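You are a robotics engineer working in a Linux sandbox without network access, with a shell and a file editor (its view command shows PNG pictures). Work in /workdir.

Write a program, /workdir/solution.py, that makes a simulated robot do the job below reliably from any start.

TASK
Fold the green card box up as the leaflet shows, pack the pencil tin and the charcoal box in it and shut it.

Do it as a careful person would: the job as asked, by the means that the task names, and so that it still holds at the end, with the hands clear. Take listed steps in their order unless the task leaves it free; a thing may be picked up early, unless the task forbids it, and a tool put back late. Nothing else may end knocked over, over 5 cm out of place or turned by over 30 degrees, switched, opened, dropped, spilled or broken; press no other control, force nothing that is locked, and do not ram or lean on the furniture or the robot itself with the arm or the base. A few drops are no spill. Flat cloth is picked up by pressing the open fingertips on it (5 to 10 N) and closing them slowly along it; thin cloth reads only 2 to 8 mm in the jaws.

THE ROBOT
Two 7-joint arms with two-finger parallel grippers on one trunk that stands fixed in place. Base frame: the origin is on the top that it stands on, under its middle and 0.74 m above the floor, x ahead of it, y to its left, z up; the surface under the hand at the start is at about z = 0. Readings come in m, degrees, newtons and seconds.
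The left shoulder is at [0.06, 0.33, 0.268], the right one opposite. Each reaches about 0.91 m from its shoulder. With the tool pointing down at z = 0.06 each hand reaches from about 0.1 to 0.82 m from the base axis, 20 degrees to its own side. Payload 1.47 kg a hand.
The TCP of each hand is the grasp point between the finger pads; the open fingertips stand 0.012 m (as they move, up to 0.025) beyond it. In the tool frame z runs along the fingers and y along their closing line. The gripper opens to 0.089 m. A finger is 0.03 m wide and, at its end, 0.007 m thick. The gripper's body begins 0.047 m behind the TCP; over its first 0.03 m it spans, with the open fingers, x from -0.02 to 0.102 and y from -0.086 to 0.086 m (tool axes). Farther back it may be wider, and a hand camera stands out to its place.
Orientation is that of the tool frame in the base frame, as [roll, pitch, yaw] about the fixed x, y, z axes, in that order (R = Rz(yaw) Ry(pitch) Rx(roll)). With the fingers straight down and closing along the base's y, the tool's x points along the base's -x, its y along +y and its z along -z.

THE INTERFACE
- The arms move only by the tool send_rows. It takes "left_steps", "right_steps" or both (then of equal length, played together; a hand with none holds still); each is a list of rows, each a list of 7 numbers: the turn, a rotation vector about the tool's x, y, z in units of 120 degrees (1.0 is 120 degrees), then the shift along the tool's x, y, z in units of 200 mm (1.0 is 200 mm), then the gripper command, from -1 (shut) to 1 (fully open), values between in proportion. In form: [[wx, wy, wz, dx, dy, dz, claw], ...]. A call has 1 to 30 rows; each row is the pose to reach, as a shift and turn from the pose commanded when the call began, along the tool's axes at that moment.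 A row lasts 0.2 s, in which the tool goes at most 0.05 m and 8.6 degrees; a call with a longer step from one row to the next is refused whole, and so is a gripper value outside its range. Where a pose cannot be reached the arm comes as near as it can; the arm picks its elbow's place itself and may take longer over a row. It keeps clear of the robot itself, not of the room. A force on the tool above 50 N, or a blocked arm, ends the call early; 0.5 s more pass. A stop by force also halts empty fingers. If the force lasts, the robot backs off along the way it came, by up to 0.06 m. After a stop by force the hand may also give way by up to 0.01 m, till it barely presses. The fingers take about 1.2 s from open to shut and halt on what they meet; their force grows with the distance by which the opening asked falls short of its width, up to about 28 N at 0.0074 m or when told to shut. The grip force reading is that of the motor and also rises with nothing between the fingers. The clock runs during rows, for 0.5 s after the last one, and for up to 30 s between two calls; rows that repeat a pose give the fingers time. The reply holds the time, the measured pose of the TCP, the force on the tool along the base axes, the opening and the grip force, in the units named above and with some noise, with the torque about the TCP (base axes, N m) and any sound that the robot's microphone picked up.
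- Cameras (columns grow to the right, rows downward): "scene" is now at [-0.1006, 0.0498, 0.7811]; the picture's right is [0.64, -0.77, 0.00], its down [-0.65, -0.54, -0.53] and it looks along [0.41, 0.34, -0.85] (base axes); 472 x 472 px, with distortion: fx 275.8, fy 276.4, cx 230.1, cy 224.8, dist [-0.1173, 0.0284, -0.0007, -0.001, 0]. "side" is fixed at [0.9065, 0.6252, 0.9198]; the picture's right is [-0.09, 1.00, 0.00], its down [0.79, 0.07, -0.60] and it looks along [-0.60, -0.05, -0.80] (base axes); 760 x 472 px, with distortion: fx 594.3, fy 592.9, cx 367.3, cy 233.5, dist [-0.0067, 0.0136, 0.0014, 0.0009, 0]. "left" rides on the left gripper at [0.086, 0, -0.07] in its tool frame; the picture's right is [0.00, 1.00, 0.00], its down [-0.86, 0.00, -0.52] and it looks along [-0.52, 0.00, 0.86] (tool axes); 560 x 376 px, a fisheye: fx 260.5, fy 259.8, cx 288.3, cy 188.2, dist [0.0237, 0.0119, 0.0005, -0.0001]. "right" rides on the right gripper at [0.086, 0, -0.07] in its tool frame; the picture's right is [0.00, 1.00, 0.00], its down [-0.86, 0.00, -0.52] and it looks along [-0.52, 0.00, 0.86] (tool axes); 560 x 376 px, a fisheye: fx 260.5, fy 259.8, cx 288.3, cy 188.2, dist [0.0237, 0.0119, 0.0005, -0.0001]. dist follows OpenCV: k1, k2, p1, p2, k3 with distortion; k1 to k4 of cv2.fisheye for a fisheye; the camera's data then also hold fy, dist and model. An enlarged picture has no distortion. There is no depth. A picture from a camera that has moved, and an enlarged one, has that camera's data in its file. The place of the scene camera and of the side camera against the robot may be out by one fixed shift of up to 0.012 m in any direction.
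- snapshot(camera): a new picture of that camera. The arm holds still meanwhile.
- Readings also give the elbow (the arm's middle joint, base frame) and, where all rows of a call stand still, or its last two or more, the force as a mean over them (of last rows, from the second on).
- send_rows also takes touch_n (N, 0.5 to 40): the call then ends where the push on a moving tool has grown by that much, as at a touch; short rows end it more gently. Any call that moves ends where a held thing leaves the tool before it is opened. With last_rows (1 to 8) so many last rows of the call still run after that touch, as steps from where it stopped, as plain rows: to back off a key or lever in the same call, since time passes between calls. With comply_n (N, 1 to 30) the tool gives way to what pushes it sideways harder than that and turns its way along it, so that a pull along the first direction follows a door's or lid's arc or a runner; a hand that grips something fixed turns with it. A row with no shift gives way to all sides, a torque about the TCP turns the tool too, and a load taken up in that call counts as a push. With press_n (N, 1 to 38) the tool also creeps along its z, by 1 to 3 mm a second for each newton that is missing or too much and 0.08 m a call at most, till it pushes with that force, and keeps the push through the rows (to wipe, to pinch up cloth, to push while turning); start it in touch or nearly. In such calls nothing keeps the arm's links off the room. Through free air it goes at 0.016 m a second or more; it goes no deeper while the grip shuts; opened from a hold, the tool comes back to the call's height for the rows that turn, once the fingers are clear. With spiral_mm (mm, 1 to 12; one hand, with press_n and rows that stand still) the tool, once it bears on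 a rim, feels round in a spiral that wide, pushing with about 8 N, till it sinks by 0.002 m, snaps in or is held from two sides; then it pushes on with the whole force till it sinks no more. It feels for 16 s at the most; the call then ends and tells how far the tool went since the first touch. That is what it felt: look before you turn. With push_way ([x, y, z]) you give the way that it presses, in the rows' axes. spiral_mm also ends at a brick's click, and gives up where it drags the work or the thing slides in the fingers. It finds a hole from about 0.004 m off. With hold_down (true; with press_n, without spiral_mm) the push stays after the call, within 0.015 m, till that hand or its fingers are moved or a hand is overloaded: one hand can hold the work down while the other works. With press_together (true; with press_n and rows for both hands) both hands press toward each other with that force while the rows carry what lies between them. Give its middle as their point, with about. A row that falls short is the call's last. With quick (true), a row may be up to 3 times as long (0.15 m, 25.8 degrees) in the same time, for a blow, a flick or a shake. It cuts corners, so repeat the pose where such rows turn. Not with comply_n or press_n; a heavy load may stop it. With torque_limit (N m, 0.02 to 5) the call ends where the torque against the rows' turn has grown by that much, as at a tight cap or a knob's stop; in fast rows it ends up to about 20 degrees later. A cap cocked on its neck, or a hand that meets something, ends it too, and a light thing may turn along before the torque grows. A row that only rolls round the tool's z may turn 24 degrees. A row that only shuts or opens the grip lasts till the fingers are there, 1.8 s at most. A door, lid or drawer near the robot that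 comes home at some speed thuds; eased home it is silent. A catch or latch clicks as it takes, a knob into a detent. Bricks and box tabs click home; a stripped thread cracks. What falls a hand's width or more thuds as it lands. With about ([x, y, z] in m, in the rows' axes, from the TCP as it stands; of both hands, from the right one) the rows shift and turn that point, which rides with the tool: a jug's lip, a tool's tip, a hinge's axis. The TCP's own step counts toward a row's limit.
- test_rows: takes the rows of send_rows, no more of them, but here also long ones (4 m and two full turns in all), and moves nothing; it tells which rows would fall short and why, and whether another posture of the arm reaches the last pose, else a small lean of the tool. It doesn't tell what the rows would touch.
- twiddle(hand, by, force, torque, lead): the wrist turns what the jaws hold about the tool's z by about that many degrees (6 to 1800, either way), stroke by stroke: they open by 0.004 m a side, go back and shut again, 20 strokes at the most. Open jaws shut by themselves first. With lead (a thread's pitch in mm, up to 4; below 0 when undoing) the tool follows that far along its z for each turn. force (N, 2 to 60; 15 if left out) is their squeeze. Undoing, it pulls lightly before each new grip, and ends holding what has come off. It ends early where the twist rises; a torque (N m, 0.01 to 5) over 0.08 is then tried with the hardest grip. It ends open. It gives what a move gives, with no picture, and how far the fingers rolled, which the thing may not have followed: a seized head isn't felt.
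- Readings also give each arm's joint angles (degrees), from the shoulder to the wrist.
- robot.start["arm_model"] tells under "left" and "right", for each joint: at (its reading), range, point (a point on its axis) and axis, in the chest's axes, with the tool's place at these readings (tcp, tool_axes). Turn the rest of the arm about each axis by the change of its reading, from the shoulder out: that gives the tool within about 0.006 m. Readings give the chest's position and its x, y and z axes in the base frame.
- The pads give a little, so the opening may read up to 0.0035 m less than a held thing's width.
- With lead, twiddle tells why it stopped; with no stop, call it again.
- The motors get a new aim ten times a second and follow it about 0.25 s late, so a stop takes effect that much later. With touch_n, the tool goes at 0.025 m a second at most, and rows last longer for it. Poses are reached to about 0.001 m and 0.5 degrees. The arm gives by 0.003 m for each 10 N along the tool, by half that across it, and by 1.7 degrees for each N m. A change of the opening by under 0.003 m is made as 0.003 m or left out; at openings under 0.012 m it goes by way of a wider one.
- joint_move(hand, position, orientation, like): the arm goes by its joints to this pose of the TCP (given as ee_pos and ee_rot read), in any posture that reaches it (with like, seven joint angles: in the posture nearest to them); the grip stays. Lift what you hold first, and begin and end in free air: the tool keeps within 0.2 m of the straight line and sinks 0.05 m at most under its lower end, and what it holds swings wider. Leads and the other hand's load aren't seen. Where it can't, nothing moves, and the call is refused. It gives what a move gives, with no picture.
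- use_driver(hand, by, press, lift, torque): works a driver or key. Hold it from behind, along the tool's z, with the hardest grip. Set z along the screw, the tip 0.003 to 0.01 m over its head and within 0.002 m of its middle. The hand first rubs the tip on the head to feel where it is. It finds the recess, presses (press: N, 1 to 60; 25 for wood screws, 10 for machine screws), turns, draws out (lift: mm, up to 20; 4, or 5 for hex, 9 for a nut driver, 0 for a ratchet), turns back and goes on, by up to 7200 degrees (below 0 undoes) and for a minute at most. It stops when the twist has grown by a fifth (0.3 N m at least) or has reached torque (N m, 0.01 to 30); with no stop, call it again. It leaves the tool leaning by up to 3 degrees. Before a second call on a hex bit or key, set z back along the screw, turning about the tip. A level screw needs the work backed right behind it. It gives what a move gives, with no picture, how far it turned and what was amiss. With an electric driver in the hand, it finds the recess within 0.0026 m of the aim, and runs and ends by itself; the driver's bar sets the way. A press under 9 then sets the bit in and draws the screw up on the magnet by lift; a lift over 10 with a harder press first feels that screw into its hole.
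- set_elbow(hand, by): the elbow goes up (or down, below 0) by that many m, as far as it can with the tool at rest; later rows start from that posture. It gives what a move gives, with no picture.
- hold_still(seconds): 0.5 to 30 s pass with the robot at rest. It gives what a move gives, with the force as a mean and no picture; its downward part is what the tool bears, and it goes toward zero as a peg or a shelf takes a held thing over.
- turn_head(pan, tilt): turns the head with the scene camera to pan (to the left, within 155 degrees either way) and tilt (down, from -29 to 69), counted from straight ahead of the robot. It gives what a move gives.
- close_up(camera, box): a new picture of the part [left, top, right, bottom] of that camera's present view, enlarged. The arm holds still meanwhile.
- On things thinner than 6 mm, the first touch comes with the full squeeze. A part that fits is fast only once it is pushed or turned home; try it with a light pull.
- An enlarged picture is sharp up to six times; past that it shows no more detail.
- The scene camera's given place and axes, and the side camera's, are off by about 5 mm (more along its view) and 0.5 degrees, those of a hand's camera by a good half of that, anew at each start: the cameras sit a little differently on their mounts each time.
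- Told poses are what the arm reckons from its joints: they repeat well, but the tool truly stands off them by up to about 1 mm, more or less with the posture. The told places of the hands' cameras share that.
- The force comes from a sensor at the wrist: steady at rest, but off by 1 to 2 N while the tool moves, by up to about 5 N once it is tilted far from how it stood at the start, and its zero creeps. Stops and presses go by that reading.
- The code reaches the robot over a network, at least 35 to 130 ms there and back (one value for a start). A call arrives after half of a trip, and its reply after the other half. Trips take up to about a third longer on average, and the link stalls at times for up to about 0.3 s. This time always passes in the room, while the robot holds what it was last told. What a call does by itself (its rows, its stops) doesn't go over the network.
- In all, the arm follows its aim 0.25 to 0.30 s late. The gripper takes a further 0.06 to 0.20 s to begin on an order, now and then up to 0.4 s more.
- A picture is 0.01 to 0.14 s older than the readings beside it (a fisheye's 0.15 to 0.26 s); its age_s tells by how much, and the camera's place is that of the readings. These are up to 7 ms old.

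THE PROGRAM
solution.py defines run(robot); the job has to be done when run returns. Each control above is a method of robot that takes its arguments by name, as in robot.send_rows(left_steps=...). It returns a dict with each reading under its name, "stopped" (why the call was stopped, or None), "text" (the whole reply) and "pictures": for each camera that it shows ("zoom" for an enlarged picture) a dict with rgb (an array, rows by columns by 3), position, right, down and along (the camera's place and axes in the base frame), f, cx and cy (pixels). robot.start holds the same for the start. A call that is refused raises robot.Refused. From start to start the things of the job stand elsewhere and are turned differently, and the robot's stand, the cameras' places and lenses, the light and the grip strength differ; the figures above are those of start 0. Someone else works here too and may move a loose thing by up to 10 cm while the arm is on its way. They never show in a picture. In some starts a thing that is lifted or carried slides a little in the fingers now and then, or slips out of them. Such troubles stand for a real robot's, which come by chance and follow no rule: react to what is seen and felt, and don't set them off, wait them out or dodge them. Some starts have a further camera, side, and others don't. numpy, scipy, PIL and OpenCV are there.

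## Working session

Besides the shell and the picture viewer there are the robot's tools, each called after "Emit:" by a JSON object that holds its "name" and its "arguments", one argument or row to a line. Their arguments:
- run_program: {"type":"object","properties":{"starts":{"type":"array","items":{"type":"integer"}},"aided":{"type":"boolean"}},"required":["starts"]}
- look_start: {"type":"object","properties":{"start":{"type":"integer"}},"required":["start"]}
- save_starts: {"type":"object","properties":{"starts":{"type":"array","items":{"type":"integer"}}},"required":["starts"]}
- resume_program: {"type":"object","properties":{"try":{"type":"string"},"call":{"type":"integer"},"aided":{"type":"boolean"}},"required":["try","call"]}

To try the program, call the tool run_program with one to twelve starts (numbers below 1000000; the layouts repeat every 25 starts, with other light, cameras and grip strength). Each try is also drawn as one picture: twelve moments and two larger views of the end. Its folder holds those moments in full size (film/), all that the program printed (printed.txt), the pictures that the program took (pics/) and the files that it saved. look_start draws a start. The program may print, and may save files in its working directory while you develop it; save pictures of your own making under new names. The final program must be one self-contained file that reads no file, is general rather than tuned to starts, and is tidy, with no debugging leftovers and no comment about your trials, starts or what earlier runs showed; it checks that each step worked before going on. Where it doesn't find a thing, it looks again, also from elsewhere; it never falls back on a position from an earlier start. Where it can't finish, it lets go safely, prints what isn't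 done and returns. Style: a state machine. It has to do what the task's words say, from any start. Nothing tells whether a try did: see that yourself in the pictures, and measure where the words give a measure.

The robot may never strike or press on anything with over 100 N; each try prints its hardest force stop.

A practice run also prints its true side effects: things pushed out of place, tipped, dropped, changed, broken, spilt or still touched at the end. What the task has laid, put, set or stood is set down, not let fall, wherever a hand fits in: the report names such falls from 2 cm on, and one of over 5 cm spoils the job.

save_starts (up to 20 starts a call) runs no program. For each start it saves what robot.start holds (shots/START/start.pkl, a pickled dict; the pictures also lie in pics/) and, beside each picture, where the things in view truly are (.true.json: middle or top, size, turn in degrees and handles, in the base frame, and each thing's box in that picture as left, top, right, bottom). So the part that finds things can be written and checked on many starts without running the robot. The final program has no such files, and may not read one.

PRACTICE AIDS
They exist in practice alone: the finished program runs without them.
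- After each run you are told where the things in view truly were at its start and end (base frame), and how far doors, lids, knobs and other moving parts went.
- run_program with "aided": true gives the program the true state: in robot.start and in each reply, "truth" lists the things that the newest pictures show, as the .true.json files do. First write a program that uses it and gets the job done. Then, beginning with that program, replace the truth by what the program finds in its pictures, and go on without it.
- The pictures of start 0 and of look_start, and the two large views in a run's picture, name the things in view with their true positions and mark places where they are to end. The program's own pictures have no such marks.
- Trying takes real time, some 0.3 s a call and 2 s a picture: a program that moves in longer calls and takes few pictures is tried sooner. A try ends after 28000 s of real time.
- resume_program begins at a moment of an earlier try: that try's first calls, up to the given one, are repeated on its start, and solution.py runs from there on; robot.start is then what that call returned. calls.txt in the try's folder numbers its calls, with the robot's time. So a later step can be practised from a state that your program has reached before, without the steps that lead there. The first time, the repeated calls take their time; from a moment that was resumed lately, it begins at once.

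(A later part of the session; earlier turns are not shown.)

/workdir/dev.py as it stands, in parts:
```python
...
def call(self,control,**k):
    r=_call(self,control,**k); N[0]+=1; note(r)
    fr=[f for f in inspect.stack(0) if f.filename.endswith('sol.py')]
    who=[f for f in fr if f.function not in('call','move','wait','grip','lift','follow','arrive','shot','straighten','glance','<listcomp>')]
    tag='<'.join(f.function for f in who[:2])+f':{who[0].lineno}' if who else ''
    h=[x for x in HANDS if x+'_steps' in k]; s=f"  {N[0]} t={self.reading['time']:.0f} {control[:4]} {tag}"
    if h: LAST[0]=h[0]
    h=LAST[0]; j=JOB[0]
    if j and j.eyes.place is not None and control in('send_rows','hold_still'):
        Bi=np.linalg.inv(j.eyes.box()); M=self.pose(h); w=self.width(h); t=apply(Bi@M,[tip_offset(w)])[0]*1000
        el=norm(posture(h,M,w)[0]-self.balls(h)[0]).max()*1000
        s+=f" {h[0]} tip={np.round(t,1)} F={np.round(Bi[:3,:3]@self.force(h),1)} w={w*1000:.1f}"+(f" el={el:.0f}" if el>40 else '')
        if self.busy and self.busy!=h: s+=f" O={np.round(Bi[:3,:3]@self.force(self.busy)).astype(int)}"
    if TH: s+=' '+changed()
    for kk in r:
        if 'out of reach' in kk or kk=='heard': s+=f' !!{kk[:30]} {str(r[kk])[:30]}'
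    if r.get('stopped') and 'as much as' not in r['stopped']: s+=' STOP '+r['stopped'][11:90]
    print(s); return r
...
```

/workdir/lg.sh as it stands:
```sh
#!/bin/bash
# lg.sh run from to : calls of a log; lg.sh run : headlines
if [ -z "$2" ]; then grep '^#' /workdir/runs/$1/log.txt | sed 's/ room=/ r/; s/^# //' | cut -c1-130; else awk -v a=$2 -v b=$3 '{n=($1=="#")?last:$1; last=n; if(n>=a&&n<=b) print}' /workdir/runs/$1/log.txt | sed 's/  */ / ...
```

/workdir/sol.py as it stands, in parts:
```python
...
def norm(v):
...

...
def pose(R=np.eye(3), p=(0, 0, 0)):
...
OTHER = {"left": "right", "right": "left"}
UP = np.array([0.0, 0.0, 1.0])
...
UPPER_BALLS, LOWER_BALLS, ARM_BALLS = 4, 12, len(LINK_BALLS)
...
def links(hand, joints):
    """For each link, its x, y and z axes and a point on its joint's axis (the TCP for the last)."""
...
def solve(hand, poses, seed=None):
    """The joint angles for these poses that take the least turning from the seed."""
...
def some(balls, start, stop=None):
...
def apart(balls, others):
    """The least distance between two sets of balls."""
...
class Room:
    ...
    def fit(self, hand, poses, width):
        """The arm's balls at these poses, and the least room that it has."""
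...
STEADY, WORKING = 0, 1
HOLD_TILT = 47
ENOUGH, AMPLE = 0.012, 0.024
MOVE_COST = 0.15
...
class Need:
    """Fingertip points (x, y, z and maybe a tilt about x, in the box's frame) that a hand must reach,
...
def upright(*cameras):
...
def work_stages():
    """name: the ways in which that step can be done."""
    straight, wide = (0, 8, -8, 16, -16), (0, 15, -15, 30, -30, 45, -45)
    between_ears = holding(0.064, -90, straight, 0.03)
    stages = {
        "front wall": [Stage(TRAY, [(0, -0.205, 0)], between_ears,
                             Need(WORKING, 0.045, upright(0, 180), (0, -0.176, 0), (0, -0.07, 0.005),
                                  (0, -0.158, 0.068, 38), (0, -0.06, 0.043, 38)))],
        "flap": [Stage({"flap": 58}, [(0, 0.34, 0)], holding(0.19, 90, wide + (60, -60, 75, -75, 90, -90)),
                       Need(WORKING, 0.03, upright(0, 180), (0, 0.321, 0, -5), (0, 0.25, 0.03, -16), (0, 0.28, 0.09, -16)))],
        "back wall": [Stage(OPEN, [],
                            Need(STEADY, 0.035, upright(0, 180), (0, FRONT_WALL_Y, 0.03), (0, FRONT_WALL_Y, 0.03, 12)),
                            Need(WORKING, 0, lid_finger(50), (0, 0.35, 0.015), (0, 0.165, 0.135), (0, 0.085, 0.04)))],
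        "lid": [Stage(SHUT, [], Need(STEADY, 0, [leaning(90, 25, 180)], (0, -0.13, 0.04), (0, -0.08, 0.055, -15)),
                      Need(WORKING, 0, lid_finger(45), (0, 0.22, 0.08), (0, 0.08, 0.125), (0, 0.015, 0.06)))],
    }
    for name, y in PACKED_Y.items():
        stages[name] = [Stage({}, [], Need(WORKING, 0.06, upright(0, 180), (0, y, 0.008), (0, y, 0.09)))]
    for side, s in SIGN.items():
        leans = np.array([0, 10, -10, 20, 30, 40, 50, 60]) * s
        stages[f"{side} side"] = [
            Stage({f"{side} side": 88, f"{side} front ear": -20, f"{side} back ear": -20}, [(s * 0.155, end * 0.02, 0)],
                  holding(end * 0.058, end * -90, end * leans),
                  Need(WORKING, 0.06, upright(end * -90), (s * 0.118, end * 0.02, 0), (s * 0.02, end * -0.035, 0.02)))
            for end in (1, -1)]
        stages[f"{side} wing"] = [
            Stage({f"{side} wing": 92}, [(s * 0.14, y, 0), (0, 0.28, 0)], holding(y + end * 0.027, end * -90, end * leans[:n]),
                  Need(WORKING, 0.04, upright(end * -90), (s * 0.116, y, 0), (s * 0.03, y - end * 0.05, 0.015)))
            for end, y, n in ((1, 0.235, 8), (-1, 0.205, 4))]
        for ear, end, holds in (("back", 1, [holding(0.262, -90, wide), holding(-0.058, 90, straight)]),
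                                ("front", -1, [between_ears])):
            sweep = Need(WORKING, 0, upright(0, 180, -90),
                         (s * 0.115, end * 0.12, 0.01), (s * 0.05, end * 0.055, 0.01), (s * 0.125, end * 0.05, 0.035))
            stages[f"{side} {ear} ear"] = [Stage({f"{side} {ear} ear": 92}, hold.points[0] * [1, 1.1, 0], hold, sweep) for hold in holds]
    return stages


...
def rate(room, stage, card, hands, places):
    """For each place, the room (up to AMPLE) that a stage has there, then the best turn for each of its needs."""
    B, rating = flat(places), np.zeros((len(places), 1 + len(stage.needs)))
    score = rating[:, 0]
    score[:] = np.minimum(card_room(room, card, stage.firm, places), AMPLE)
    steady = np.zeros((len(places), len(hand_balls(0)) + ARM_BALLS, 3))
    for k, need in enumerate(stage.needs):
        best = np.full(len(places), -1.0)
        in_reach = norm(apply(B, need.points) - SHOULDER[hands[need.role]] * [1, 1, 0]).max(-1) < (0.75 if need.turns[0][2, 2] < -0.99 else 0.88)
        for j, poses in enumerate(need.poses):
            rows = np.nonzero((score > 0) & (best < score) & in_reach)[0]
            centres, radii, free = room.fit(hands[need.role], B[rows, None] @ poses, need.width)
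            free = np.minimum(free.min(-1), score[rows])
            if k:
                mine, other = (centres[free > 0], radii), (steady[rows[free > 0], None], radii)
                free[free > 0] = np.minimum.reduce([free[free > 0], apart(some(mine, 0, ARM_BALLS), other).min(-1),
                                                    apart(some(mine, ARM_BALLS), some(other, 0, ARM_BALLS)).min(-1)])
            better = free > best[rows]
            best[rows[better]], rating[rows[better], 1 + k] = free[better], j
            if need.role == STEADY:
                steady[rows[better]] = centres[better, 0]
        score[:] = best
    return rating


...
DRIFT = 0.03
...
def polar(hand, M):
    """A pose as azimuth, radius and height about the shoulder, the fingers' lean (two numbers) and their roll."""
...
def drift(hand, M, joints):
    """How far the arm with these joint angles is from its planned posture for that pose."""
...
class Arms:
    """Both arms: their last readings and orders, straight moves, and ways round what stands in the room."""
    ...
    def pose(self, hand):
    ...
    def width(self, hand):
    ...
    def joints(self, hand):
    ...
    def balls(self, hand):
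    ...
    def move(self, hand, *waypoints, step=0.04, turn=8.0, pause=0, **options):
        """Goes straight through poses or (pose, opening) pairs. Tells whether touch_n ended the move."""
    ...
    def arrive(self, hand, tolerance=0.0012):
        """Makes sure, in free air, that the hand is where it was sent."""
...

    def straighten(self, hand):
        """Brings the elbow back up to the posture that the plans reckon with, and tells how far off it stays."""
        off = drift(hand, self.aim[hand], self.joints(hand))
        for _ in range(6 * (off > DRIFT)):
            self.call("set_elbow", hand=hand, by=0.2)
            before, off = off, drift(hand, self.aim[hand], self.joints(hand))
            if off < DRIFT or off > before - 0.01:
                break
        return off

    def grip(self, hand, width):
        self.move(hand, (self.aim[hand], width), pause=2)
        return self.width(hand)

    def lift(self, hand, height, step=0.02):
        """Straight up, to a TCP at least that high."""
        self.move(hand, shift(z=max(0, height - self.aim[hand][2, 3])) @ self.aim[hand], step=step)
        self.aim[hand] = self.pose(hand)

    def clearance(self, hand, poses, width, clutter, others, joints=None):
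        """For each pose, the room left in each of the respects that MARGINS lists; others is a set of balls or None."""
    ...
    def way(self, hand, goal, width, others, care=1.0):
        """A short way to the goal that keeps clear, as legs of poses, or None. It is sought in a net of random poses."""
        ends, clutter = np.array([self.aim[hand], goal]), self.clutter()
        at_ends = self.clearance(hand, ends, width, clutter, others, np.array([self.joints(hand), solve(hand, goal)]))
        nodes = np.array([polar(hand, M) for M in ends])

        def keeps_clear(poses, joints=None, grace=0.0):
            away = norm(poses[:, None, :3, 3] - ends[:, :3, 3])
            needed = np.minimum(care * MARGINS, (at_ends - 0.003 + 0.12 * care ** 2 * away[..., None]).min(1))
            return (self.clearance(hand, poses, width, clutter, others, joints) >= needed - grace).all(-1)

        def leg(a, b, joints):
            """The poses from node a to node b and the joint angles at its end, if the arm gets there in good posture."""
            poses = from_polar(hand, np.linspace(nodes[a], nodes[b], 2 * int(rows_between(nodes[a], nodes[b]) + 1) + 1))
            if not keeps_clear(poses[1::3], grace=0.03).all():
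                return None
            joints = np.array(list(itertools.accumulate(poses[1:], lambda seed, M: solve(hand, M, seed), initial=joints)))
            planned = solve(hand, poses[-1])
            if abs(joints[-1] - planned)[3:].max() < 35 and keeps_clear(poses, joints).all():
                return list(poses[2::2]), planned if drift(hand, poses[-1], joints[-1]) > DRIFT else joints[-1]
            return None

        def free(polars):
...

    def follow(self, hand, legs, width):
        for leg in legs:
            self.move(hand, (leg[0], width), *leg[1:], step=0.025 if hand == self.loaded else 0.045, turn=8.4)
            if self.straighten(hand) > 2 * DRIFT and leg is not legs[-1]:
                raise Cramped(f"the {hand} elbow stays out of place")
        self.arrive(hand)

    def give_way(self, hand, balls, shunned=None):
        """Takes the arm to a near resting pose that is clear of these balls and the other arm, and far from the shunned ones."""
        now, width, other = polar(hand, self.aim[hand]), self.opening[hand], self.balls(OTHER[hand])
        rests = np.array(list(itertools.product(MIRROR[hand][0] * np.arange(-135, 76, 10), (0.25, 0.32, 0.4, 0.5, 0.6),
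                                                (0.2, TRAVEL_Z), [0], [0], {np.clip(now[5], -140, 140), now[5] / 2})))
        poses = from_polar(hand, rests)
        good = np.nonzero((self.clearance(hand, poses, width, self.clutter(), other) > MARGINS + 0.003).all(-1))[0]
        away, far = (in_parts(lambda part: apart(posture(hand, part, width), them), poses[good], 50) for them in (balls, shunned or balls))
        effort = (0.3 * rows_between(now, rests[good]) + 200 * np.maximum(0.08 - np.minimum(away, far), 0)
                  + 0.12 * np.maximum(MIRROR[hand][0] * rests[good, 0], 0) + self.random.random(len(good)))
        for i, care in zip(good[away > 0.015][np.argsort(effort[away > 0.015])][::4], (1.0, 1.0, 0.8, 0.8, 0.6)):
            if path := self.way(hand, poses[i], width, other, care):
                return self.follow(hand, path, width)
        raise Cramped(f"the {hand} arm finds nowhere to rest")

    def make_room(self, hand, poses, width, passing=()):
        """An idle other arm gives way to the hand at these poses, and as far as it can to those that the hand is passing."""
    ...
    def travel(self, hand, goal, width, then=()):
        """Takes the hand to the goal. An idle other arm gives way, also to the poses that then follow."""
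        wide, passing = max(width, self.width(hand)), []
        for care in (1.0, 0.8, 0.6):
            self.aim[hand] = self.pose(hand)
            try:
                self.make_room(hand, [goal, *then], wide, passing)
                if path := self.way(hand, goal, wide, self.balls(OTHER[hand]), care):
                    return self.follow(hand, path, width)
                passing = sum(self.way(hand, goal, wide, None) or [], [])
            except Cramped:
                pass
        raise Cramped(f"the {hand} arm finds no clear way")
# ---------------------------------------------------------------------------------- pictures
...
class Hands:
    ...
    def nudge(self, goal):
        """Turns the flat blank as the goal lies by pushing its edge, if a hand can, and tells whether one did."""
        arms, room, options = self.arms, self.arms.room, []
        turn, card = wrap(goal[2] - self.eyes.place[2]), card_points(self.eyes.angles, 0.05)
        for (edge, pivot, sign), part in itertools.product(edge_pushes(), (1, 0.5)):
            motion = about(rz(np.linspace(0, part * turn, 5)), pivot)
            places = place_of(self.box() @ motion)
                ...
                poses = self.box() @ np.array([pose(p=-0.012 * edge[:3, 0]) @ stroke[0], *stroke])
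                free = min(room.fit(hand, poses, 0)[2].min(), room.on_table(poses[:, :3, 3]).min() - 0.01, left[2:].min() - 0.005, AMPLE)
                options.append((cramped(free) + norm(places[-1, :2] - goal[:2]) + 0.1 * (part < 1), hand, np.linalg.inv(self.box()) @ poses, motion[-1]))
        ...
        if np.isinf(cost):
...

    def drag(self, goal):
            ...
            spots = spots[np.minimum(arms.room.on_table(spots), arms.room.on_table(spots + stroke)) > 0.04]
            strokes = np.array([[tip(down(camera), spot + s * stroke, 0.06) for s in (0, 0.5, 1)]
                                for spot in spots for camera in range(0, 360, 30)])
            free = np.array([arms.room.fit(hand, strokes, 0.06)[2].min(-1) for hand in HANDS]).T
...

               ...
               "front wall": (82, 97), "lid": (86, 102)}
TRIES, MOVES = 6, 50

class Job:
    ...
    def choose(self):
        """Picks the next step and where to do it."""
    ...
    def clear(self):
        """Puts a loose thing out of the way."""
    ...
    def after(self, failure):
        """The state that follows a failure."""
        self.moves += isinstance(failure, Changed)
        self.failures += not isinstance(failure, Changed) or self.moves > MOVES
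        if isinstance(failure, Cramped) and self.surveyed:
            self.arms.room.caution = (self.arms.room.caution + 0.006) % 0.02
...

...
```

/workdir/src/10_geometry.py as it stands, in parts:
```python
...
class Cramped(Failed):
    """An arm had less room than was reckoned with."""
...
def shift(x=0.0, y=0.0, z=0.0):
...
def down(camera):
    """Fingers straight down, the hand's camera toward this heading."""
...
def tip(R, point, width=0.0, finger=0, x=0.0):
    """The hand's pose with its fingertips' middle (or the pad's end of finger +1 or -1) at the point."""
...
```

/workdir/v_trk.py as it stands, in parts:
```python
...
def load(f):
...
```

```bash
cd /workdir; export OMP_NUM_THREADS=1 OPENBLAS_NUM_THREADS=1; cat > /tmp/t1.py <<'E'
import sys; sys.path.insert(0,'/workdir'); from fk import *
for p,h in (('runs/072_start8/job_162.pkl','right'),('runs/072_start8/job_130.pkl','right'),('runs/072_start1/job_196.pkl','right'),('runs/072_start1/job_186.pkl','right'),('runs/072_start1/job_435.pkl','right'),('runs/072_start1/job_441.pkl','right'),('runs/072_start1/job_625.pkl','left'),('runs/072_start4/job_442.pkl','right'),('runs/072_start4/job_095.pkl','right')):
    if not os.path.exists(p): continue
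    j=load(p); a=j.arms; M=a.pose(h)
    print(p,np.round(polar(h,M)*[1,100,100,1,1,1])); print('  real',np.round(a.joints(h)),'plan',np.round(solve(h,M)),'drift',round(drift(h,M,a.joints(h))*1000),'elbow z',round(a.reading[h+'_elbow'][2],3),round(links(h,solve(h,M))[3,3,2],3))
E
python /tmp/t1.py; grep -h "set_" runs/072_*/log.txt | wc -l;  grep -h "set_.*out of" runs/072_*/log.txt | wc -l; sed -n '188p;190p' runs/072_start1/calls.txt | cut -c1-600; ./lg.sh 072_start1 427 450 130
```

```text
runs/072_start8/job_162.pkl [ 69.  83.  13. -13. -48. -16.]
  real [ 69.  60.  -1.  63. -48.  14.  59.] plan [ 84.  62. -24.  67.   0.   7.  29.] drift 73 elbow z 0.371 0.365
runs/072_start1/job_196.pkl [ 71.  40.  16.  16. -33.  13.]
  real [ 83. -23. -12. 162.  56.  13. -65.] plan [102. -28. -36. 165.  22.   6. -41.] drift 62 elbow z 0.558 0.546
runs/072_start1/job_186.pkl [ 77.  44.  11.  -0.   0. -77.]
  real [ 60.   5.  16. 132.  -2.  44.  78.] plan [ 77.   4.  -0. 132.  -0.  44.  77.] drift 22 elbow z 0.556 0.556
runs/072_start1/job_435.pkl [ 59.  55.  14. -12. -35. -15.]
  real [ 51.  10.   5. 131. -71.  10.  78.] plan [115.  16. -57. 137. -25.  -1.  43.] drift 81 elbow z 0.548 0.541
runs/072_start1/job_441.pkl [ 61.  56.  16. -12. -35. -15.]
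  real [ 50.   9.   8. 130. -63.  12.  71.] plan [101.  11. -43. 133. -43.   6.  57.] drift 65 elbow z 0.55 0.549
runs/072_start1/job_625.pkl [   5.   32.   33.   -0.   -0. -109.]
  real [-16. -33.  16. 129.   8.  83. 100.] plan [  5. -31.  -0. 129.  -0.  82. 110.] drift 59 elbow z 0.542 0.546
runs/072_start4/job_442.pkl [127.  31.  12.   0.  -0. -21.]
  real [112. -23.  16. 158.   9.  44.  14.] plan [127. -23.  -0. 158.  -0.  44.  21.] drift 33 elbow z 0.557 0.559
runs/072_start4/job_095.pkl [ 92.  23.  33.  -0.   0. 120.]
  real [  75.  -51.   10.  139.    8.   91. -131.] plan [  92.  -50.   -0.  139.   -0.   90. -120.] drift 71 elbow z 0.494 0.498
356
297
188 451.8 s set_elbow
190 453.8 s set_elbow
 427 t=963 snap look_at_box<choose:1421 
 427 trk lr (376,204,127.5) n=351 f=0.91 sd=0.3,0.09 0s
 427 ERR (-0,-1,0.1) LFE+21 RFE+16 c(3,6,0.3)
# 427 t=963 crease [right front ear] v0 by left room=15 at (376,204,127.5)
 428 t=973 travel<approach:922 r tip=[-49.3 43.8 123.] F=[-0.3 0.3 0.2] w=0.0 el=48 
 429 t=974 set_ travel<approach:922 !!right hand out of reach, appro row 1
 430 t=974 travel<approach:922 r tip=[-26.1 48.8 122.2] F=[0.5 -0.4 -0.1] w=0.0 el=81 
 431 t=975 set_ travel<approach:922 !!right hand out of reach, appro row 1
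# TROUBLE at 431 in crease: the right arm finds no clear way
 432 t=1006 let_go<recover:2101 l tip=[-3.8 -43.1 110.5] F=[-0.1 -0.4 -1.3] w=0.0 
 433 t=1007 let_go<recover:2101 r tip=[-26.1 48.7 122.] F=[0.1 0.1 0.1] w=0.0 el=81 
 434 t=1007 snap look_at_box<recover:1421 
 435 t=1007 snap look_at_box<recover:1421 
 435 trk lr (375,203,127.5) n=285 f=0.82 sd=0.3,0.07 RFE=-17~0.7(19, 5) 1s
 435 ERR (-0,-0,0.1) LFE+21 c(3,6,0.3)
# 435 t=1007 crease [right front ear] v0 by left room=15 at (375,203,127.5)
 436 t=1027 travel<approach:922 r tip=[-12.5 48.3 135.6] F=[-0.1 0.2 0.] w=0.0 el=64 
 437 t=1028 set_ travel<approach:922 !!right hand out of reach, appro row 1
# TROUBLE at 437 in crease: the right arm finds no clear way
 438 t=1045 let_go<recover:2101 l tip=[-3.8 -44.3 110.5] F=[-0. -0.4 -1.1] w=0.0 
 439 t=1046 let_go<recover:2101 r tip=[-12.4 48.2 135.8] F=[-0. 0.1 -0.2] w=0.0 el=65 
 440 t=1046 snap look_at_box<recover:1421 
 441 t=1046 snap look_at_box<recover:1421 
 441 trk lr (375,203,127.5) n=298 f=0.83 sd=0.3,0.07 RFE=-17~0.8(17, 6) 1s
 441 ERR (-0,-0,0.1) LFE+21 c(3,6,0.3)
# 441 t=1046 crease [right front ear] v0 by left room=14 at (375,203,127.5)
 442 t=1077 travel<approach:922 r tip=[-9.7 49.7 153.] F=[-0.1 0.4 0.3] w=0.0 el=48 
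 443 t=1078 set_ travel<approach:922 !!right hand out of reach, appro row 1
 444 t=1078 travel<approach:922 r tip=[-1.4 52. 130.6] F=[0.1 0.2 -0.1] w=0.0 el=83 
 445 t=1079 set_ travel<approach:922 !!right hand out of reach, appro row 1
# TROUBLE at 445 in crease: the right arm finds no clear way
 446 t=1080 let_go<recover:2101 l tip=[-3.8 -44.2 110.5] F=[-0. -0.5 -1.3] w=0.0 
 447 t=1081 let_go<recover:2101 r tip=[-1.5 52.1 130.5] F=[0. 0.2 -0.2] w=0.0 el=83 
 448 t=1081 snap look_at_box<recover:1421 
 449 t=1081 snap look_at_box<recover:1421 
 449 trk lr (375,203,127.5) n=296 f=0.82 sd=0.3,0.07 RFE=-17~0.8(15, 7) 1s
 449 ERR (-0,0,0.1) LFE+21 c(3,6,0.3)
# 449 t=1081 crease [right front ear] v0 by left room=15 at (375,203,127.5)
 450 t=1090 travel<approach:922 r tip=[-10.2 48.5 144.2] F=[0.2 -0.1 0.2] w=0.0 el=82 
```

```bash
cd /workdir; export OMP_NUM_THREADS=1 OPENBLAS_NUM_THREADS=1; cat ed.py; ./lg.sh 072_start1 600 612 120; ./lg.sh 072_start1 625 638 120;  ./lg.sh 072_start1 733 741 120; ./lg.sh 072_start4 80 93 120; ./lg.sh 072_start4 436 443 120; ./lg.sh 072_start5 196 208 140
```

```text
def sub(path, old, new):
    path='/workdir/src/'+[f for f in __import__('os').listdir('/workdir/src') if f.startswith(str(path))][0]
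    s=open(path).read()
    assert s.count(old)==1, (path, old[:80], s.count(old))
    open(path,'w').write(s.replace(old,new))
def cut(path, a, b, new):
    path='/workdir/src/'+[f for f in __import__('os').listdir('/workdir/src') if f.startswith(str(path))][0]
    s=open(path).read()
    assert s.count(a)==1, (path, a, s.count(a))
    i=s.index(a); j=s.index(b,i) if b else len(s)
    open(path,'w').write(s[:i]+new+s[j:])
 600 t=1375 hold:1531 r tip=[-0.5 188.2 22.3] F=[-0.6 0.5 -0.3] w=0.0 
 601 t=1377 hold:1533 r tip=[-0.7 188.2 15.2] F=[-0.3 0.5 -0.5] w=0.0 
 602 t=1379 hold:1538 r tip=[1.7 185.8 13.2] F=[-7. 6.6 25.8] w=0.0 
 603 t=1384 travel<approach:922 l tip=[97.2 12.1 235.1] F=[0.6 0.1 -0.6] w=39.6 O=[-7 6 26] 
 604 t=1387 travel<approach:922 l tip=[65.3 111.3 294.1] F=[0.4 -0.2 -0.7] w=39.6 el=57 O=[-7 6 26] 
 605 t=1389 travel<approach:922 l tip=[64.6 129.7 305.7] F=[0.6 0. -0.7] w=39.6 el=74 O=[-7 6 25] 
 606 t=1390 set_ travel<approach:922 !!left hand out of reach, approa row 1
 607 t=1391 travel<approach:922 l tip=[-38.8 223.7 212.2] F=[0.3 0.2 -0.5] w=39.6 O=[-6 6 26] 
 608 t=1392 set_ travel<approach:922 !!left hand out of reach, approa row 1
 609 t=1394 travel<approach:922 l tip=[-106.3 206.7 101.1] F=[0.6 0.2 -0.6] w=39.6 O=[-6 6 26] !!left hand out of reach,
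 610 t=1395 travel<approach:922 l tip=[-107.2 207.3 100.] F=[0.5 0.2 -0.5] w=39.6 O=[-7 6 26] !!left hand out of reach, 
 611 t=1395 travel<approach:922 l tip=[-107.2 207.3 100.] F=[0.4 0.2 -0.7] w=39.6 O=[-7 6 26] !!left hand out of reach, 
# TROUBLE at 611 in crease: the left arm finds no clear way
 612 t=1396 let_go<recover:2101 l tip=[-107.3 207.3 100.] F=[0.4 0.3 -0.7] w=39.6 O=[-7 6 26] 
 625 t=1410 snap look_at_box<recover:1421 
 625 trk lr (409,183,98.9) n=221 f=0.97 sd=0.3,0.09 LW=-2~1.2(27, 0) 0s
 625 ERR (-2,-1,-0.2)
# 625 t=1410 crease [left wing] v1 by left room=22 at (409,183,98.9)
 626 t=1412 travel<approach:922 r tip=[-0.1 187.8 101.2] F=[-0.8 0.7 -0.3] w=0.0 
 627 t=1412 snap look_at_box<approach:1421 
 628 t=1412 snap look_at_box<approach:1421 
 628 trk lr (409,183,98.9) n=220 f=0.96 sd=0.3,0.09 0s
 628 ERR (-2,-1,-0.3)
 629 t=1413 approach<hold:1514 r tip=[-0.2 187.8 100.5] F=[-0.7 0.6 -0.4] w=0.0 
 630 t=1417 hold:1531 r tip=[0. 187.6 22.8] F=[-0.7 0.6 -0.3] w=0.0 
 631 t=1418 hold:1533 r tip=[-0.2 188.1 14.7] F=[-0.8 0.5 -0.4] w=0.0 
 632 t=1420 hold:1538 r tip=[2.3 185.4 13.4] F=[-7.4 6.6 25.6] w=0.0 
 633 t=1423 travel<approach:922 l tip=[22.4 111.2 265.2] F=[0.6 0.3 -0.5] w=39.6 O=[-7 7 26] 
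 634 t=1424 travel<approach:922 l tip=[-40.3 199.5 153.1] F=[0.5 0.3 -0.6] w=39.6 O=[-7 7 26] 
 635 t=1426 travel<approach:922 l tip=[-103.7 204.4 97.] F=[0.4 0.4 -0.8] w=39.6 O=[-7 7 25] !!left hand out of reach, a
 636 t=1426 travel<approach:922 l tip=[-103.5 204.1 97.1] F=[0.6 0.2 -0.8] w=39.6 O=[-7 7 26] !!left hand out of reach, 
 637 t=1427 travel<approach:922 l tip=[-103.5 204.1 97.2] F=[0.6 0.3 -1.] w=39.6 O=[-7 7 25] !!left hand out of reach, a
# TROUBLE at 637 in crease: the left arm finds no clear way
 638 t=1428 let_go<recover:2101 l tip=[-103.5 204.1 97.2] F=[0.5 0.2 -0.8] w=39.6 O=[-7 7 25] 
 733 t=1591 snap look_at_box<choose:1421 
 733 trk lr (465,107,93.1) n=247 f=0.71 sd=0.4,0.10 1s
 733 ERR (-0,-0,0.4)
# 733 t=1591 crease [flap] v0 by left room=17 at (465,107,93.1)
 734 t=1604 give_way<make_room:902 l tip=[253.4 142.5 176.1] F=[0.3 0.9 -1.3] w=40.4 
 735 t=1608 travel<approach:922 r tip=[75.4 351.1 201.3] F=[-0.9 -0.1 0.] w=0.0 el=44 
 736 t=1609 set_ travel<approach:922 !!right hand out of reach, appro row 1
 737 t=1611 travel<approach:922 r tip=[49.5 259.1 139.1] F=[-0.7 -0.1 -0.1] w=0.0 el=62 
 738 t=1612 set_ travel<approach:922 !!right hand out of reach, appro row 1
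 739 t=1614 travel<approach:922 r tip=[43. 254.3 137.1] F=[-0.7 0.1 -0.1] w=0.0 el=61 
 740 t=1615 set_ travel<approach:922 !!right hand out of reach, appro row 1
# TROUBLE at 740 in crease: the right arm finds no clear way
 741 t=1616 let_go<recover:2101 l tip=[252.8 143. 175.6] F=[0.7 0.4 -1.] w=40.4 
 80 t=215 snap look_at_box<drag:1421 
 80 trk l (24,-132,-167.3) n=140 f=0.81 sd=0.6,0.26 0s
 80 ERR (-1,-2,-0.3) c(-11,-11,-1.6)
# 80 t=215 shift_box [right side] v0 by left room=16 at (24,-132,-167.3) -> (324,228,-262.6)
 81 t=248 give_way<make_room:902 l tip=[-313.5 -139.7 190.3] F=[-0.2 -0.1 0.3] w=60.1 
 82 t=250 give_way<make_room:902 l tip=[-378.1 -340.8 179.3] F=[0. 0.2 0.3] w=60.1 el=71 
 83 t=251 give_way<make_room:902 l tip=[-374.4 -367.1 178.2] F=[-0.2 0. 0.4] w=60.1 el=84 
 84 t=252 set_ give_way<make_room:902 !!left hand out of reach, approa row 1
 85 t=253 set_ give_way<make_room:902 !!left hand out of reach, approa row 1
 86 t=259 travel<approach:922 r tip=[-139.4 592.2 166.] F=[-0. 0.3 0.1] w=0.0 
 87 t=261 travel<approach:922 r tip=[-251.4 398.2 155.3] F=[0.1 0.1 0.2] w=0.0 
 88 t=263 travel<approach:922 r tip=[-240.4 255.3 146.6] F=[-0.1 0.1 0.1] w=0.0 
 89 t=264 set_ travel<approach:922 !!right hand out of reach, appro row 1
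 90 t=267 travel<approach:922 r tip=[-161.8 32. 244.2] F=[0.3 0.1 -0.2] w=0.0 
 91 t=269 travel<approach:922 r tip=[-32.7 -25.1 305.2] F=[-0.1 0.4 -0.1] w=0.0 el=72 
 92 t=270 set_ travel<approach:922 !!right hand out of reach, appro row 1
# TROUBLE at 92 in shift_box: the right arm finds no clear way
 93 t=271 let_go<recover:2101 l tip=[-374.3 -367. 178.2] F=[-0.2 -0.2 0.5] w=60.1 el=49 
 436 t=1367 snap look_at_box<nudge:1421 
 436 trk l (70,120,107.0) n=167 f=0.90 sd=0.5,0.12 0s
 436 ERR (1,-0,-0.5) p(7,-4,0.0)
# 436 t=1367 shift_box [right side] v0 by left room=11 at (70,120,107.0) -> (343,240,107.0)
 437 t=1374 give_way<make_room:902 l tip=[-61.6 -212.1 202.6] F=[0.9 -0.1 0.] w=0.0 
 438 t=1375 give_way<make_room:902 l tip=[-34.5 -278. 223.6] F=[0.8 0.1 -0.3] w=0.0 
 439 t=1376 give_way<make_room:902 l tip=[-64.2 -348.3 175.1] F=[0.9 0. -0.6] w=0.0 
# TROUBLE at 439 in shift_box: the right arm finds no clear way
 440 t=1388 let_go<recover:2101 l tip=[-64. -349. 174.9] F=[1. -0.1 -0.2] w=0.0 
 441 t=1388 let_go<recover:2101 r tip=[-139.1 247.3 95.6] F=[-0.1 1.1 -0.4] w=0.0 
 442 t=1388 snap look_at_box<recover:1421 
 442 trk l (71,121,106.5) n=54 f=0.95 sd=1.0,0.14 0s
 442 ERR (1,-2,-0.3) p(7,-4,0.0)
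# 442 t=1388 shift_box [right side] v0 by left room=11 at (71,121,106.5) -> (351,241,106.5)
# TROUBLE at 442 in shift_box: the right arm finds no clear way
 443 t=1401 let_go<finish:2101 l tip=[-61.6 -348. 174.8] F=[1. 0.2 -0.2] w=0.0 
 196 t=618 set_ travel<approach:922 !!left hand out of reach, approa row 1
 197 t=622 travel<approach:922 l tip=[-76.2 100.1 133.8] F=[-0.4 -0.2 0.1] w=58.7 
 198 t=624 travel<approach:922 l tip=[-34.1 151.8 82.8] F=[-0.2 0.1 0.2] w=58.7 
 199 t=625 set_ travel<approach:922 !!left hand out of reach, approa row 1
 200 t=625 snap look_at_box<approach:1421 
 200 trk l (-41,-11,-167.2) n=93 f=1.00 sd=0.4,0.15 0s
 200 ERR (-1,-0,0.1) c(-8,1,-4.0)
 201 t=626 approach<drag:1514 l tip=[-35.3 150. 83.1] F=[-0.2 0. 0.2] w=58.7 
 202 t=627 drag<shift_box:1837 l tip=[-34.5 149.6 32.5] F=[-0.2 -0.3 0.1] w=58.7 
 203 t=629 drag<shift_box:1838 l tip=[-35.1 150.3 2.8] F=[-0.1 -0.2 0.9] w=58.7 el=42 
 204 t=632 drag<shift_box:1841 l tip=[-35.4 151.1 2.4] F=[-1.6 -1.4 8.1] w=59.6 el=42 
 205 t=637 drag<shift_box:1842 l tip=[-123.3 222.8 2.5] F=[2.8 -1.9 8.2] w=60.1 el=42 
 206 t=638 drag<shift_box:1843 l tip=[-123.7 222.4 56.1] F=[-0.2 -0.1 0.1] w=58.7 !!left hand out of reach, approa row 4 (row 4: the arm wou
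# TROUBLE at 206 in shift_box: the left arm falls short
 207 t=639 let_go<recover:2101 l tip=[-123.5 222.1 55.6] F=[-0.1 -0.2 -0.1] w=58.7 !!left hand out of reach, approa row 1 (row 1: the arm wo
# TROUBLE at 207 in recover: the left arm falls short
 208 t=640 let_go<recover:2101 l tip=[-123.5 222.1 55.7] F=[0.1 -0.1 0.] w=58.7 !!left hand out of reach, approa row 1 (row 1: the arm would
# TROUBLE at 208 in recover: the left arm falls short
```

```bash
cd /workdir; export OMP_NUM_THREADS=1 OPENBLAS_NUM_THREADS=1; cat > /tmp/t1.py <<'E'
import sys; sys.path.insert(0,'/workdir'); from fk import *
import glob
for p in ('runs/072_start1/job_625.pkl','runs/072_start1/job_650.pkl',sorted(glob.glob('runs/072_start5/job_*'))[-1]):
    j=pickle.load(open(p,'rb'))[0]
    print(p,{k:v for k,v in j.arms.reading.items() if 'reach' in k})
E
python /tmp/t1.py; ls runs/072_start5; ls runs/072_start5/pics | tail -3;  ls runs/072_start1/pics | grep -E '^6(1|3)' | head; sed -n '206p' runs/072_start5/calls.txt;  ./lg.sh 072_start5 206 206 400
```

```text
runs/072_start1/job_625.pkl {'left hand out of reach, approached as far as the arm can': 'row 1', 'right hand out of reach, approached as far as the arm can': 'row 1'}
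runs/072_start1/job_650.pkl {'left hand out of reach, approached as far as the arm can': 'row 1', 'right hand out of reach, approached as far as the arm can': 'row 1'}
runs/072_start5/job_176.pkl {'left hand out of reach, approached as far as the arm can': 'row 1', 'right hand out of reach, approached as far as the arm can': 'row 1'}
calls.txt
film
film.png
itm_027.pkl
job_013.pkl
job_021.pkl
job_036.pkl
job_047.pkl
job_056.pkl
job_067.pkl
job_078.pkl
job_110.pkl
job_128.pkl
job_137.pkl
job_147.pkl
job_156.pkl
job_176.pkl
log.txt
pics
printed.txt
solution.py
trk_005_2.pkl
trk_008_3.pkl
trk_013_4.pkl
trk_015_1.pkl
trk_021_1.pkl
trk_040_1.pkl
trk_047_1.pkl
trk_049_1.pkl
trk_056_1.pkl
trk_059_1.pkl
trk_067_1.pkl
trk_071_1.pkl
trk_078_1.pkl
trk_103_1.pkl
trk_110_1.pkl
trk_121_1.pkl
trk_128_1.pkl
trk_130_1.pkl
trk_137_1.pkl
trk_140_1.pkl
trk_147_1.pkl
trk_149_1.pkl
trk_156_1.pkl
trk_168_2.pkl
trk_176_2.pkl
trk_200_1.pkl
202_right.png
227_left.json
227_left.png
612_left.json
612_left.png
613_right.json
613_right.png
617_left.json
617_left.png
618_right.json
618_right.png
632_left.json
632_left.png
206 638.5 s send_rows
 206 t=638 drag<shift_box:1843 l tip=[-123.7 222.4 56.1] F=[-0.2 -0.1 0.1] w=58.7 !!left hand out of reach, approa row 4 (row 4: the arm would me
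# TROUBLE at 206 in shift_box: the left arm falls short
```

```bash
cd /workdir; export OMP_NUM_THREADS=1 OPENBLAS_NUM_THREADS=1; grep -h -o "row [0-9]*: the arm would.*" runs/07[02]*/log.txt | sed 's/row [0-9]*//' | sort | uniq -c; ./lg.sh 072_start1 609 611 400 | cut -c60-; cat > /tmp/t1.py <<'E'
import sys; sys.path.insert(0,'/workdir'); from fk import *
import io,contextlib
job=load('runs/072_start1/job_625.pkl'); a=job.arms
_f=Arms.follow
def f(self,hand,legs,width):
    _f(self,hand,legs,width)
    M=self.aim[hand]; me,ot=self.balls(hand),self.balls(OTHER[hand])
    D=norm(me[0][:,None]-ot[0])-me[1][:,None]-ot[1]; 
    print(hand,np.round(polar(hand,M)*[1,100,100,1,1,1]),np.round(self.joints(hand)),np.round(self.clearance(hand,M[None],width,self.clutter(),ot,self.joints(hand)[None])*1000),file=sys.stderr)
    for k in np.argsort(D.ravel())[:5]: print('   ',np.unravel_index(k,D.shape),round(D.ravel()[k]*1000),file=sys.stderr)
Arms.follow=f
with contextlib.redirect_stdout(io.StringIO()):
    s=job.choose(); s()
E
python /tmp/t1.py 2>&1 | tail -30
```

```text
     12 : the arm would me
F=[0.6 0.2 -0.6] w=39.6 O=[-6 6 26] !!left hand out of reach, approa row 5 (row 5: the arm would me
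=[0.5 0.2 -0.5] w=39.6 O=[-7 6 26] !!left hand out of reach, approa row 1 (row 1: the arm would me
=[0.4 0.2 -0.7] w=39.6 O=[-7 6 26] !!left hand out of reach, approa row 1 (row 1: the arm would me

right [ 70.  52.  12.  41.  23. 119.] [  46.   43.   13.   81.   25.   91. -138.] [[ 37. 132.  96.  97.  87.  93.]]
    (np.int64(14), np.int64(18)) 93
    (np.int64(15), np.int64(18)) 96
    (np.int64(16), np.int64(18)) 98
    (np.int64(16), np.int64(30)) 117
    (np.int64(17), np.int64(18)) 119
left [ -61.   34.   11.    2.    4. -110.] [-62. -11.   0. 149.   2.  46. 108.] [[ 75.  51. 108.  86.  84.  -7.]]
    (np.int64(16), np.int64(10)) -7
    (np.int64(16), np.int64(11)) 12
    (np.int64(17), np.int64(11)) 17
    (np.int64(17), np.int64(10)) 23
    (np.int64(15), np.int64(10)) 25
```

```bash
cd /workdir; export OMP_NUM_THREADS=1 OPENBLAS_NUM_THREADS=1; cp -r src src_ctx8; cat > /tmp/e.py <<'E'
import sys; sys.path.insert(0,'/workdir'); from ed import *
cut(40,'    def straighten(self, hand):','    def grip(', '''    def straighten(self, hand):
        """Brings a sunken elbow back up toward the posture that the plans reckon with, and tells how far off it stays."""
        M = self.aim[hand]
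        off = drift(hand, M, self.joints(hand))
        for _ in range(6):
            actual, planned = links(hand, np.array([self.joints(hand), solve(hand, M)]))[:, 3, 3, 2]
            if off < DRIFT or actual > planned + 0.001:
                break
            self.call("set_elbow", hand=hand, by=0.2)
            before, off = off, drift(hand, M, self.joints(hand))
            if off > before - 0.01:
                break
        return off

''')
sub(40,'''        """Straight up, to a TCP at least that high."""
        self.move(hand, shift(z=max(0, height - self.aim[hand][2, 3])) @ self.aim[hand], step=step)
''','''        """Straight up to a TCP at least that high, as far as the arm can."""
        with contextlib.suppress(Cramped):
            self.move(hand, shift(z=max(0, height - self.aim[hand][2, 3])) @ self.aim[hand], step=step)
''')
sub(40,'''        nodes = np.array([polar(hand, M) for M in ends])
''','''        nodes = np.array([polar(hand, M) for M in ends])
        twist = max(35 / care ** 2, abs(self.joints(hand) - solve(hand, ends[0]))[3:].max() + 10)
''')
sub(40,'[3:].max() < 35 and keeps_clear','[3:].max() < twist and keeps_clear')
cut(40,'    def follow(self','    def give_way','''    def follow(self, hand, legs, width):
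        """Tells whether the hand got to the end; it stops where its elbow isn't as the next leg was planned."""
        for leg in legs:
            self.move(hand, (leg[0], width), *leg[1:], step=0.025 if hand == self.loaded else 0.045, turn=8.4)
            if self.straighten(hand) > 2 * DRIFT and leg is not legs[-1]:
                return False
        self.arrive(hand)
        return True

    def go(self, hand, goal, width, care):
        """Tells whether the hand got to the goal on a way that keeps clear."""
        for _ in range(6):
            legs = self.way(hand, goal, max(width, self.width(hand)), self.balls(OTHER[hand]), care)
            if not legs or self.follow(hand, legs, width):
                return bool(legs)
        return False

''')
sub(40,'''            if path := self.way(hand, poses[i], width, other, care):
                return self.follow(hand, path, width)
''','''            if self.go(hand, poses[i], width, care):
                return
''')
cut(40,'''            try:
                self.make_room(hand, [goal, *then], wide, passing)''','''        raise Cramped(f"the {hand} arm finds no clear way")''','''            with contextlib.suppress(Cramped):
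                self.make_room(hand, [goal, *then], wide, passing)
                if self.go(hand, goal, width, care):
                    return
                passing = sum(self.way(hand, goal, wide, None) or [], [])
''')
sub(30,'(s * 0.118, end * 0.02, 0), (s * 0.02, end * -0.035, 0.02)))','(s * 0.118, end * 0.02, 0), (s * 0.02, end * -0.035, 0.02),\n                       (s * 0.118, end * 0.02, HOVER)))')
sub(30,'(s * 0.116, y, 0), (s * 0.03, y - end * 0.05, 0.015)))','(s * 0.116, y, 0), (s * 0.03, y - end * 0.05, 0.015),\n                       (s * 0.116, y, HOVER)))')
sub(30,'''            sweep = Need(WORKING, 0, upright(0, 180, -90),
                         (s * 0.115, end * 0.12, 0.01), (s * 0.05, end * 0.055, 0.01), (s * 0.125, end * 0.05, 0.035))''','''            sweep = Need(WORKING, 0, upright(0, 180, -90), (s * 0.115, end * 0.12, 0.01), (s * 0.05, end * 0.055, 0.01),
                         (s * 0.125, end * 0.05, 0.05), (s * 0.05, end * 0.095, 0.075))''')
sub(30,'(0, -0.158, 0.068, 38), (0, -0.06, 0.043, 38)))],','(0, -0.158, 0.068, 38), (0, -0.06, 0.043, 38), (0, -0.075, HOVER)))],')
sub(30,'HOLD_TILT = 47\n','HOLD_TILT, HOVER = 47, 0.085\n')
sub(30,'''                                                    apart(some(mine, ARM_BALLS), some(other, 0, ARM_BALLS)).min(-1)])''','''                                                    apart(some(mine, ARM_BALLS), some(other, 0, ARM_BALLS)).min(-1)])''')
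sub(30,'''                free[free > 0] = np.minimum.reduce([free[free > 0], apart(some(mine, 0, ARM_BALLS), other).min(-1),
                                                    apart(some(mine, ARM_BALLS), some(other, 0, ARM_BALLS)).min(-1)])''','''                arms_apart = np.minimum(apart(some(mine, 0, ARM_BALLS), other), apart(some(mine, ARM_BALLS), some(other, 0, ARM_BALLS)))
                free[free > 0] = np.minimum(free[free > 0], arms_apart.min(-1) - room.caution)''')
sub(60,'''            strokes = np.array([[tip(down(camera), spot + s * stroke, 0.06) for s in (0, 0.5, 1)]
''','''            strokes = np.array([[tip(down(camera), spot + s * stroke + z * UP, 0.06) for s in (0, 0.5, 1) for z in (0, HOVER)]
''')
sub(60,'''                free = min(room.fit(hand, poses, 0)[2].min(), room''','''                free = min(room.fit(hand, np.vstack([poses, shift(z=HOVER) @ poses[[0, -1]]]), 0)[2].min(),
                           room''')
cut(70,'''        self.moves += isinstance(failure, Changed)''','''        if isinstance(failure, Cramped)''','''        harmless = isinstance(failure, (Changed, Cramped))
        self.moves += 2 * harmless
        self.failures += not harmless or self.moves > MOVES
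''')
sub(70,'TRIES, MOVES = 6, 50','TRIES, MOVES = 6, 60')
E
python /tmp/e.py; head -20 src/10_geometry.py; grep -n "found.mean\|def sure" -A3 src/52_fit.py; grep -n "class Failed" -A14 src/10_geometry.py; sed -i 's/{str(r\[kk\])\[:30\]}/{str(r[kk])[:70]}/; s/!!{kk\[:30\]}/!!{kk[:12]}/' dev.py
```

```text
"""Folds the green card box, packs the pencil tin and the charcoal box in it and shuts it.

In each step one hand (STEADY) holds the card while the other (WORKING) folds it; which is which depends on their reach.
The box's frame has its origin under the middle of the box's floor, y toward the lid, z up.
Lengths are in metres, angles in degrees, forces in newtons. Poses are 4 x 4 matrices.
"""
import itertools
import re

import cv2
import numpy as np
from scipy.ndimage import map_coordinates
from scipy.sparse import coo_matrix
from scipy.sparse.csgraph import dijkstra
from scipy.spatial import cKDTree
from scipy.spatial.transform import Rotation


class Failed(Exception):
    """A step did not work."""
130:    def sure(self):
131:        return self.found.sum() > 30 and self.found.mean() > 0.62
132-
133-    def count(self, name):
134-        """How many points of a panel's border were found, and how many were missed."""
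19:class Failed(Exception):
20-    """A step did not work."""
21-
22-
23-class Cramped(Failed):
24-    """An arm had less room than was reckoned with."""
25-
26-
27-class Changed(Failed):
28-    """Things don't lie as they did when the step was planned."""
29-
30-
31-# ---------------------------------------------------------------------------------- geometry
32-
33-def sin(angle):
```

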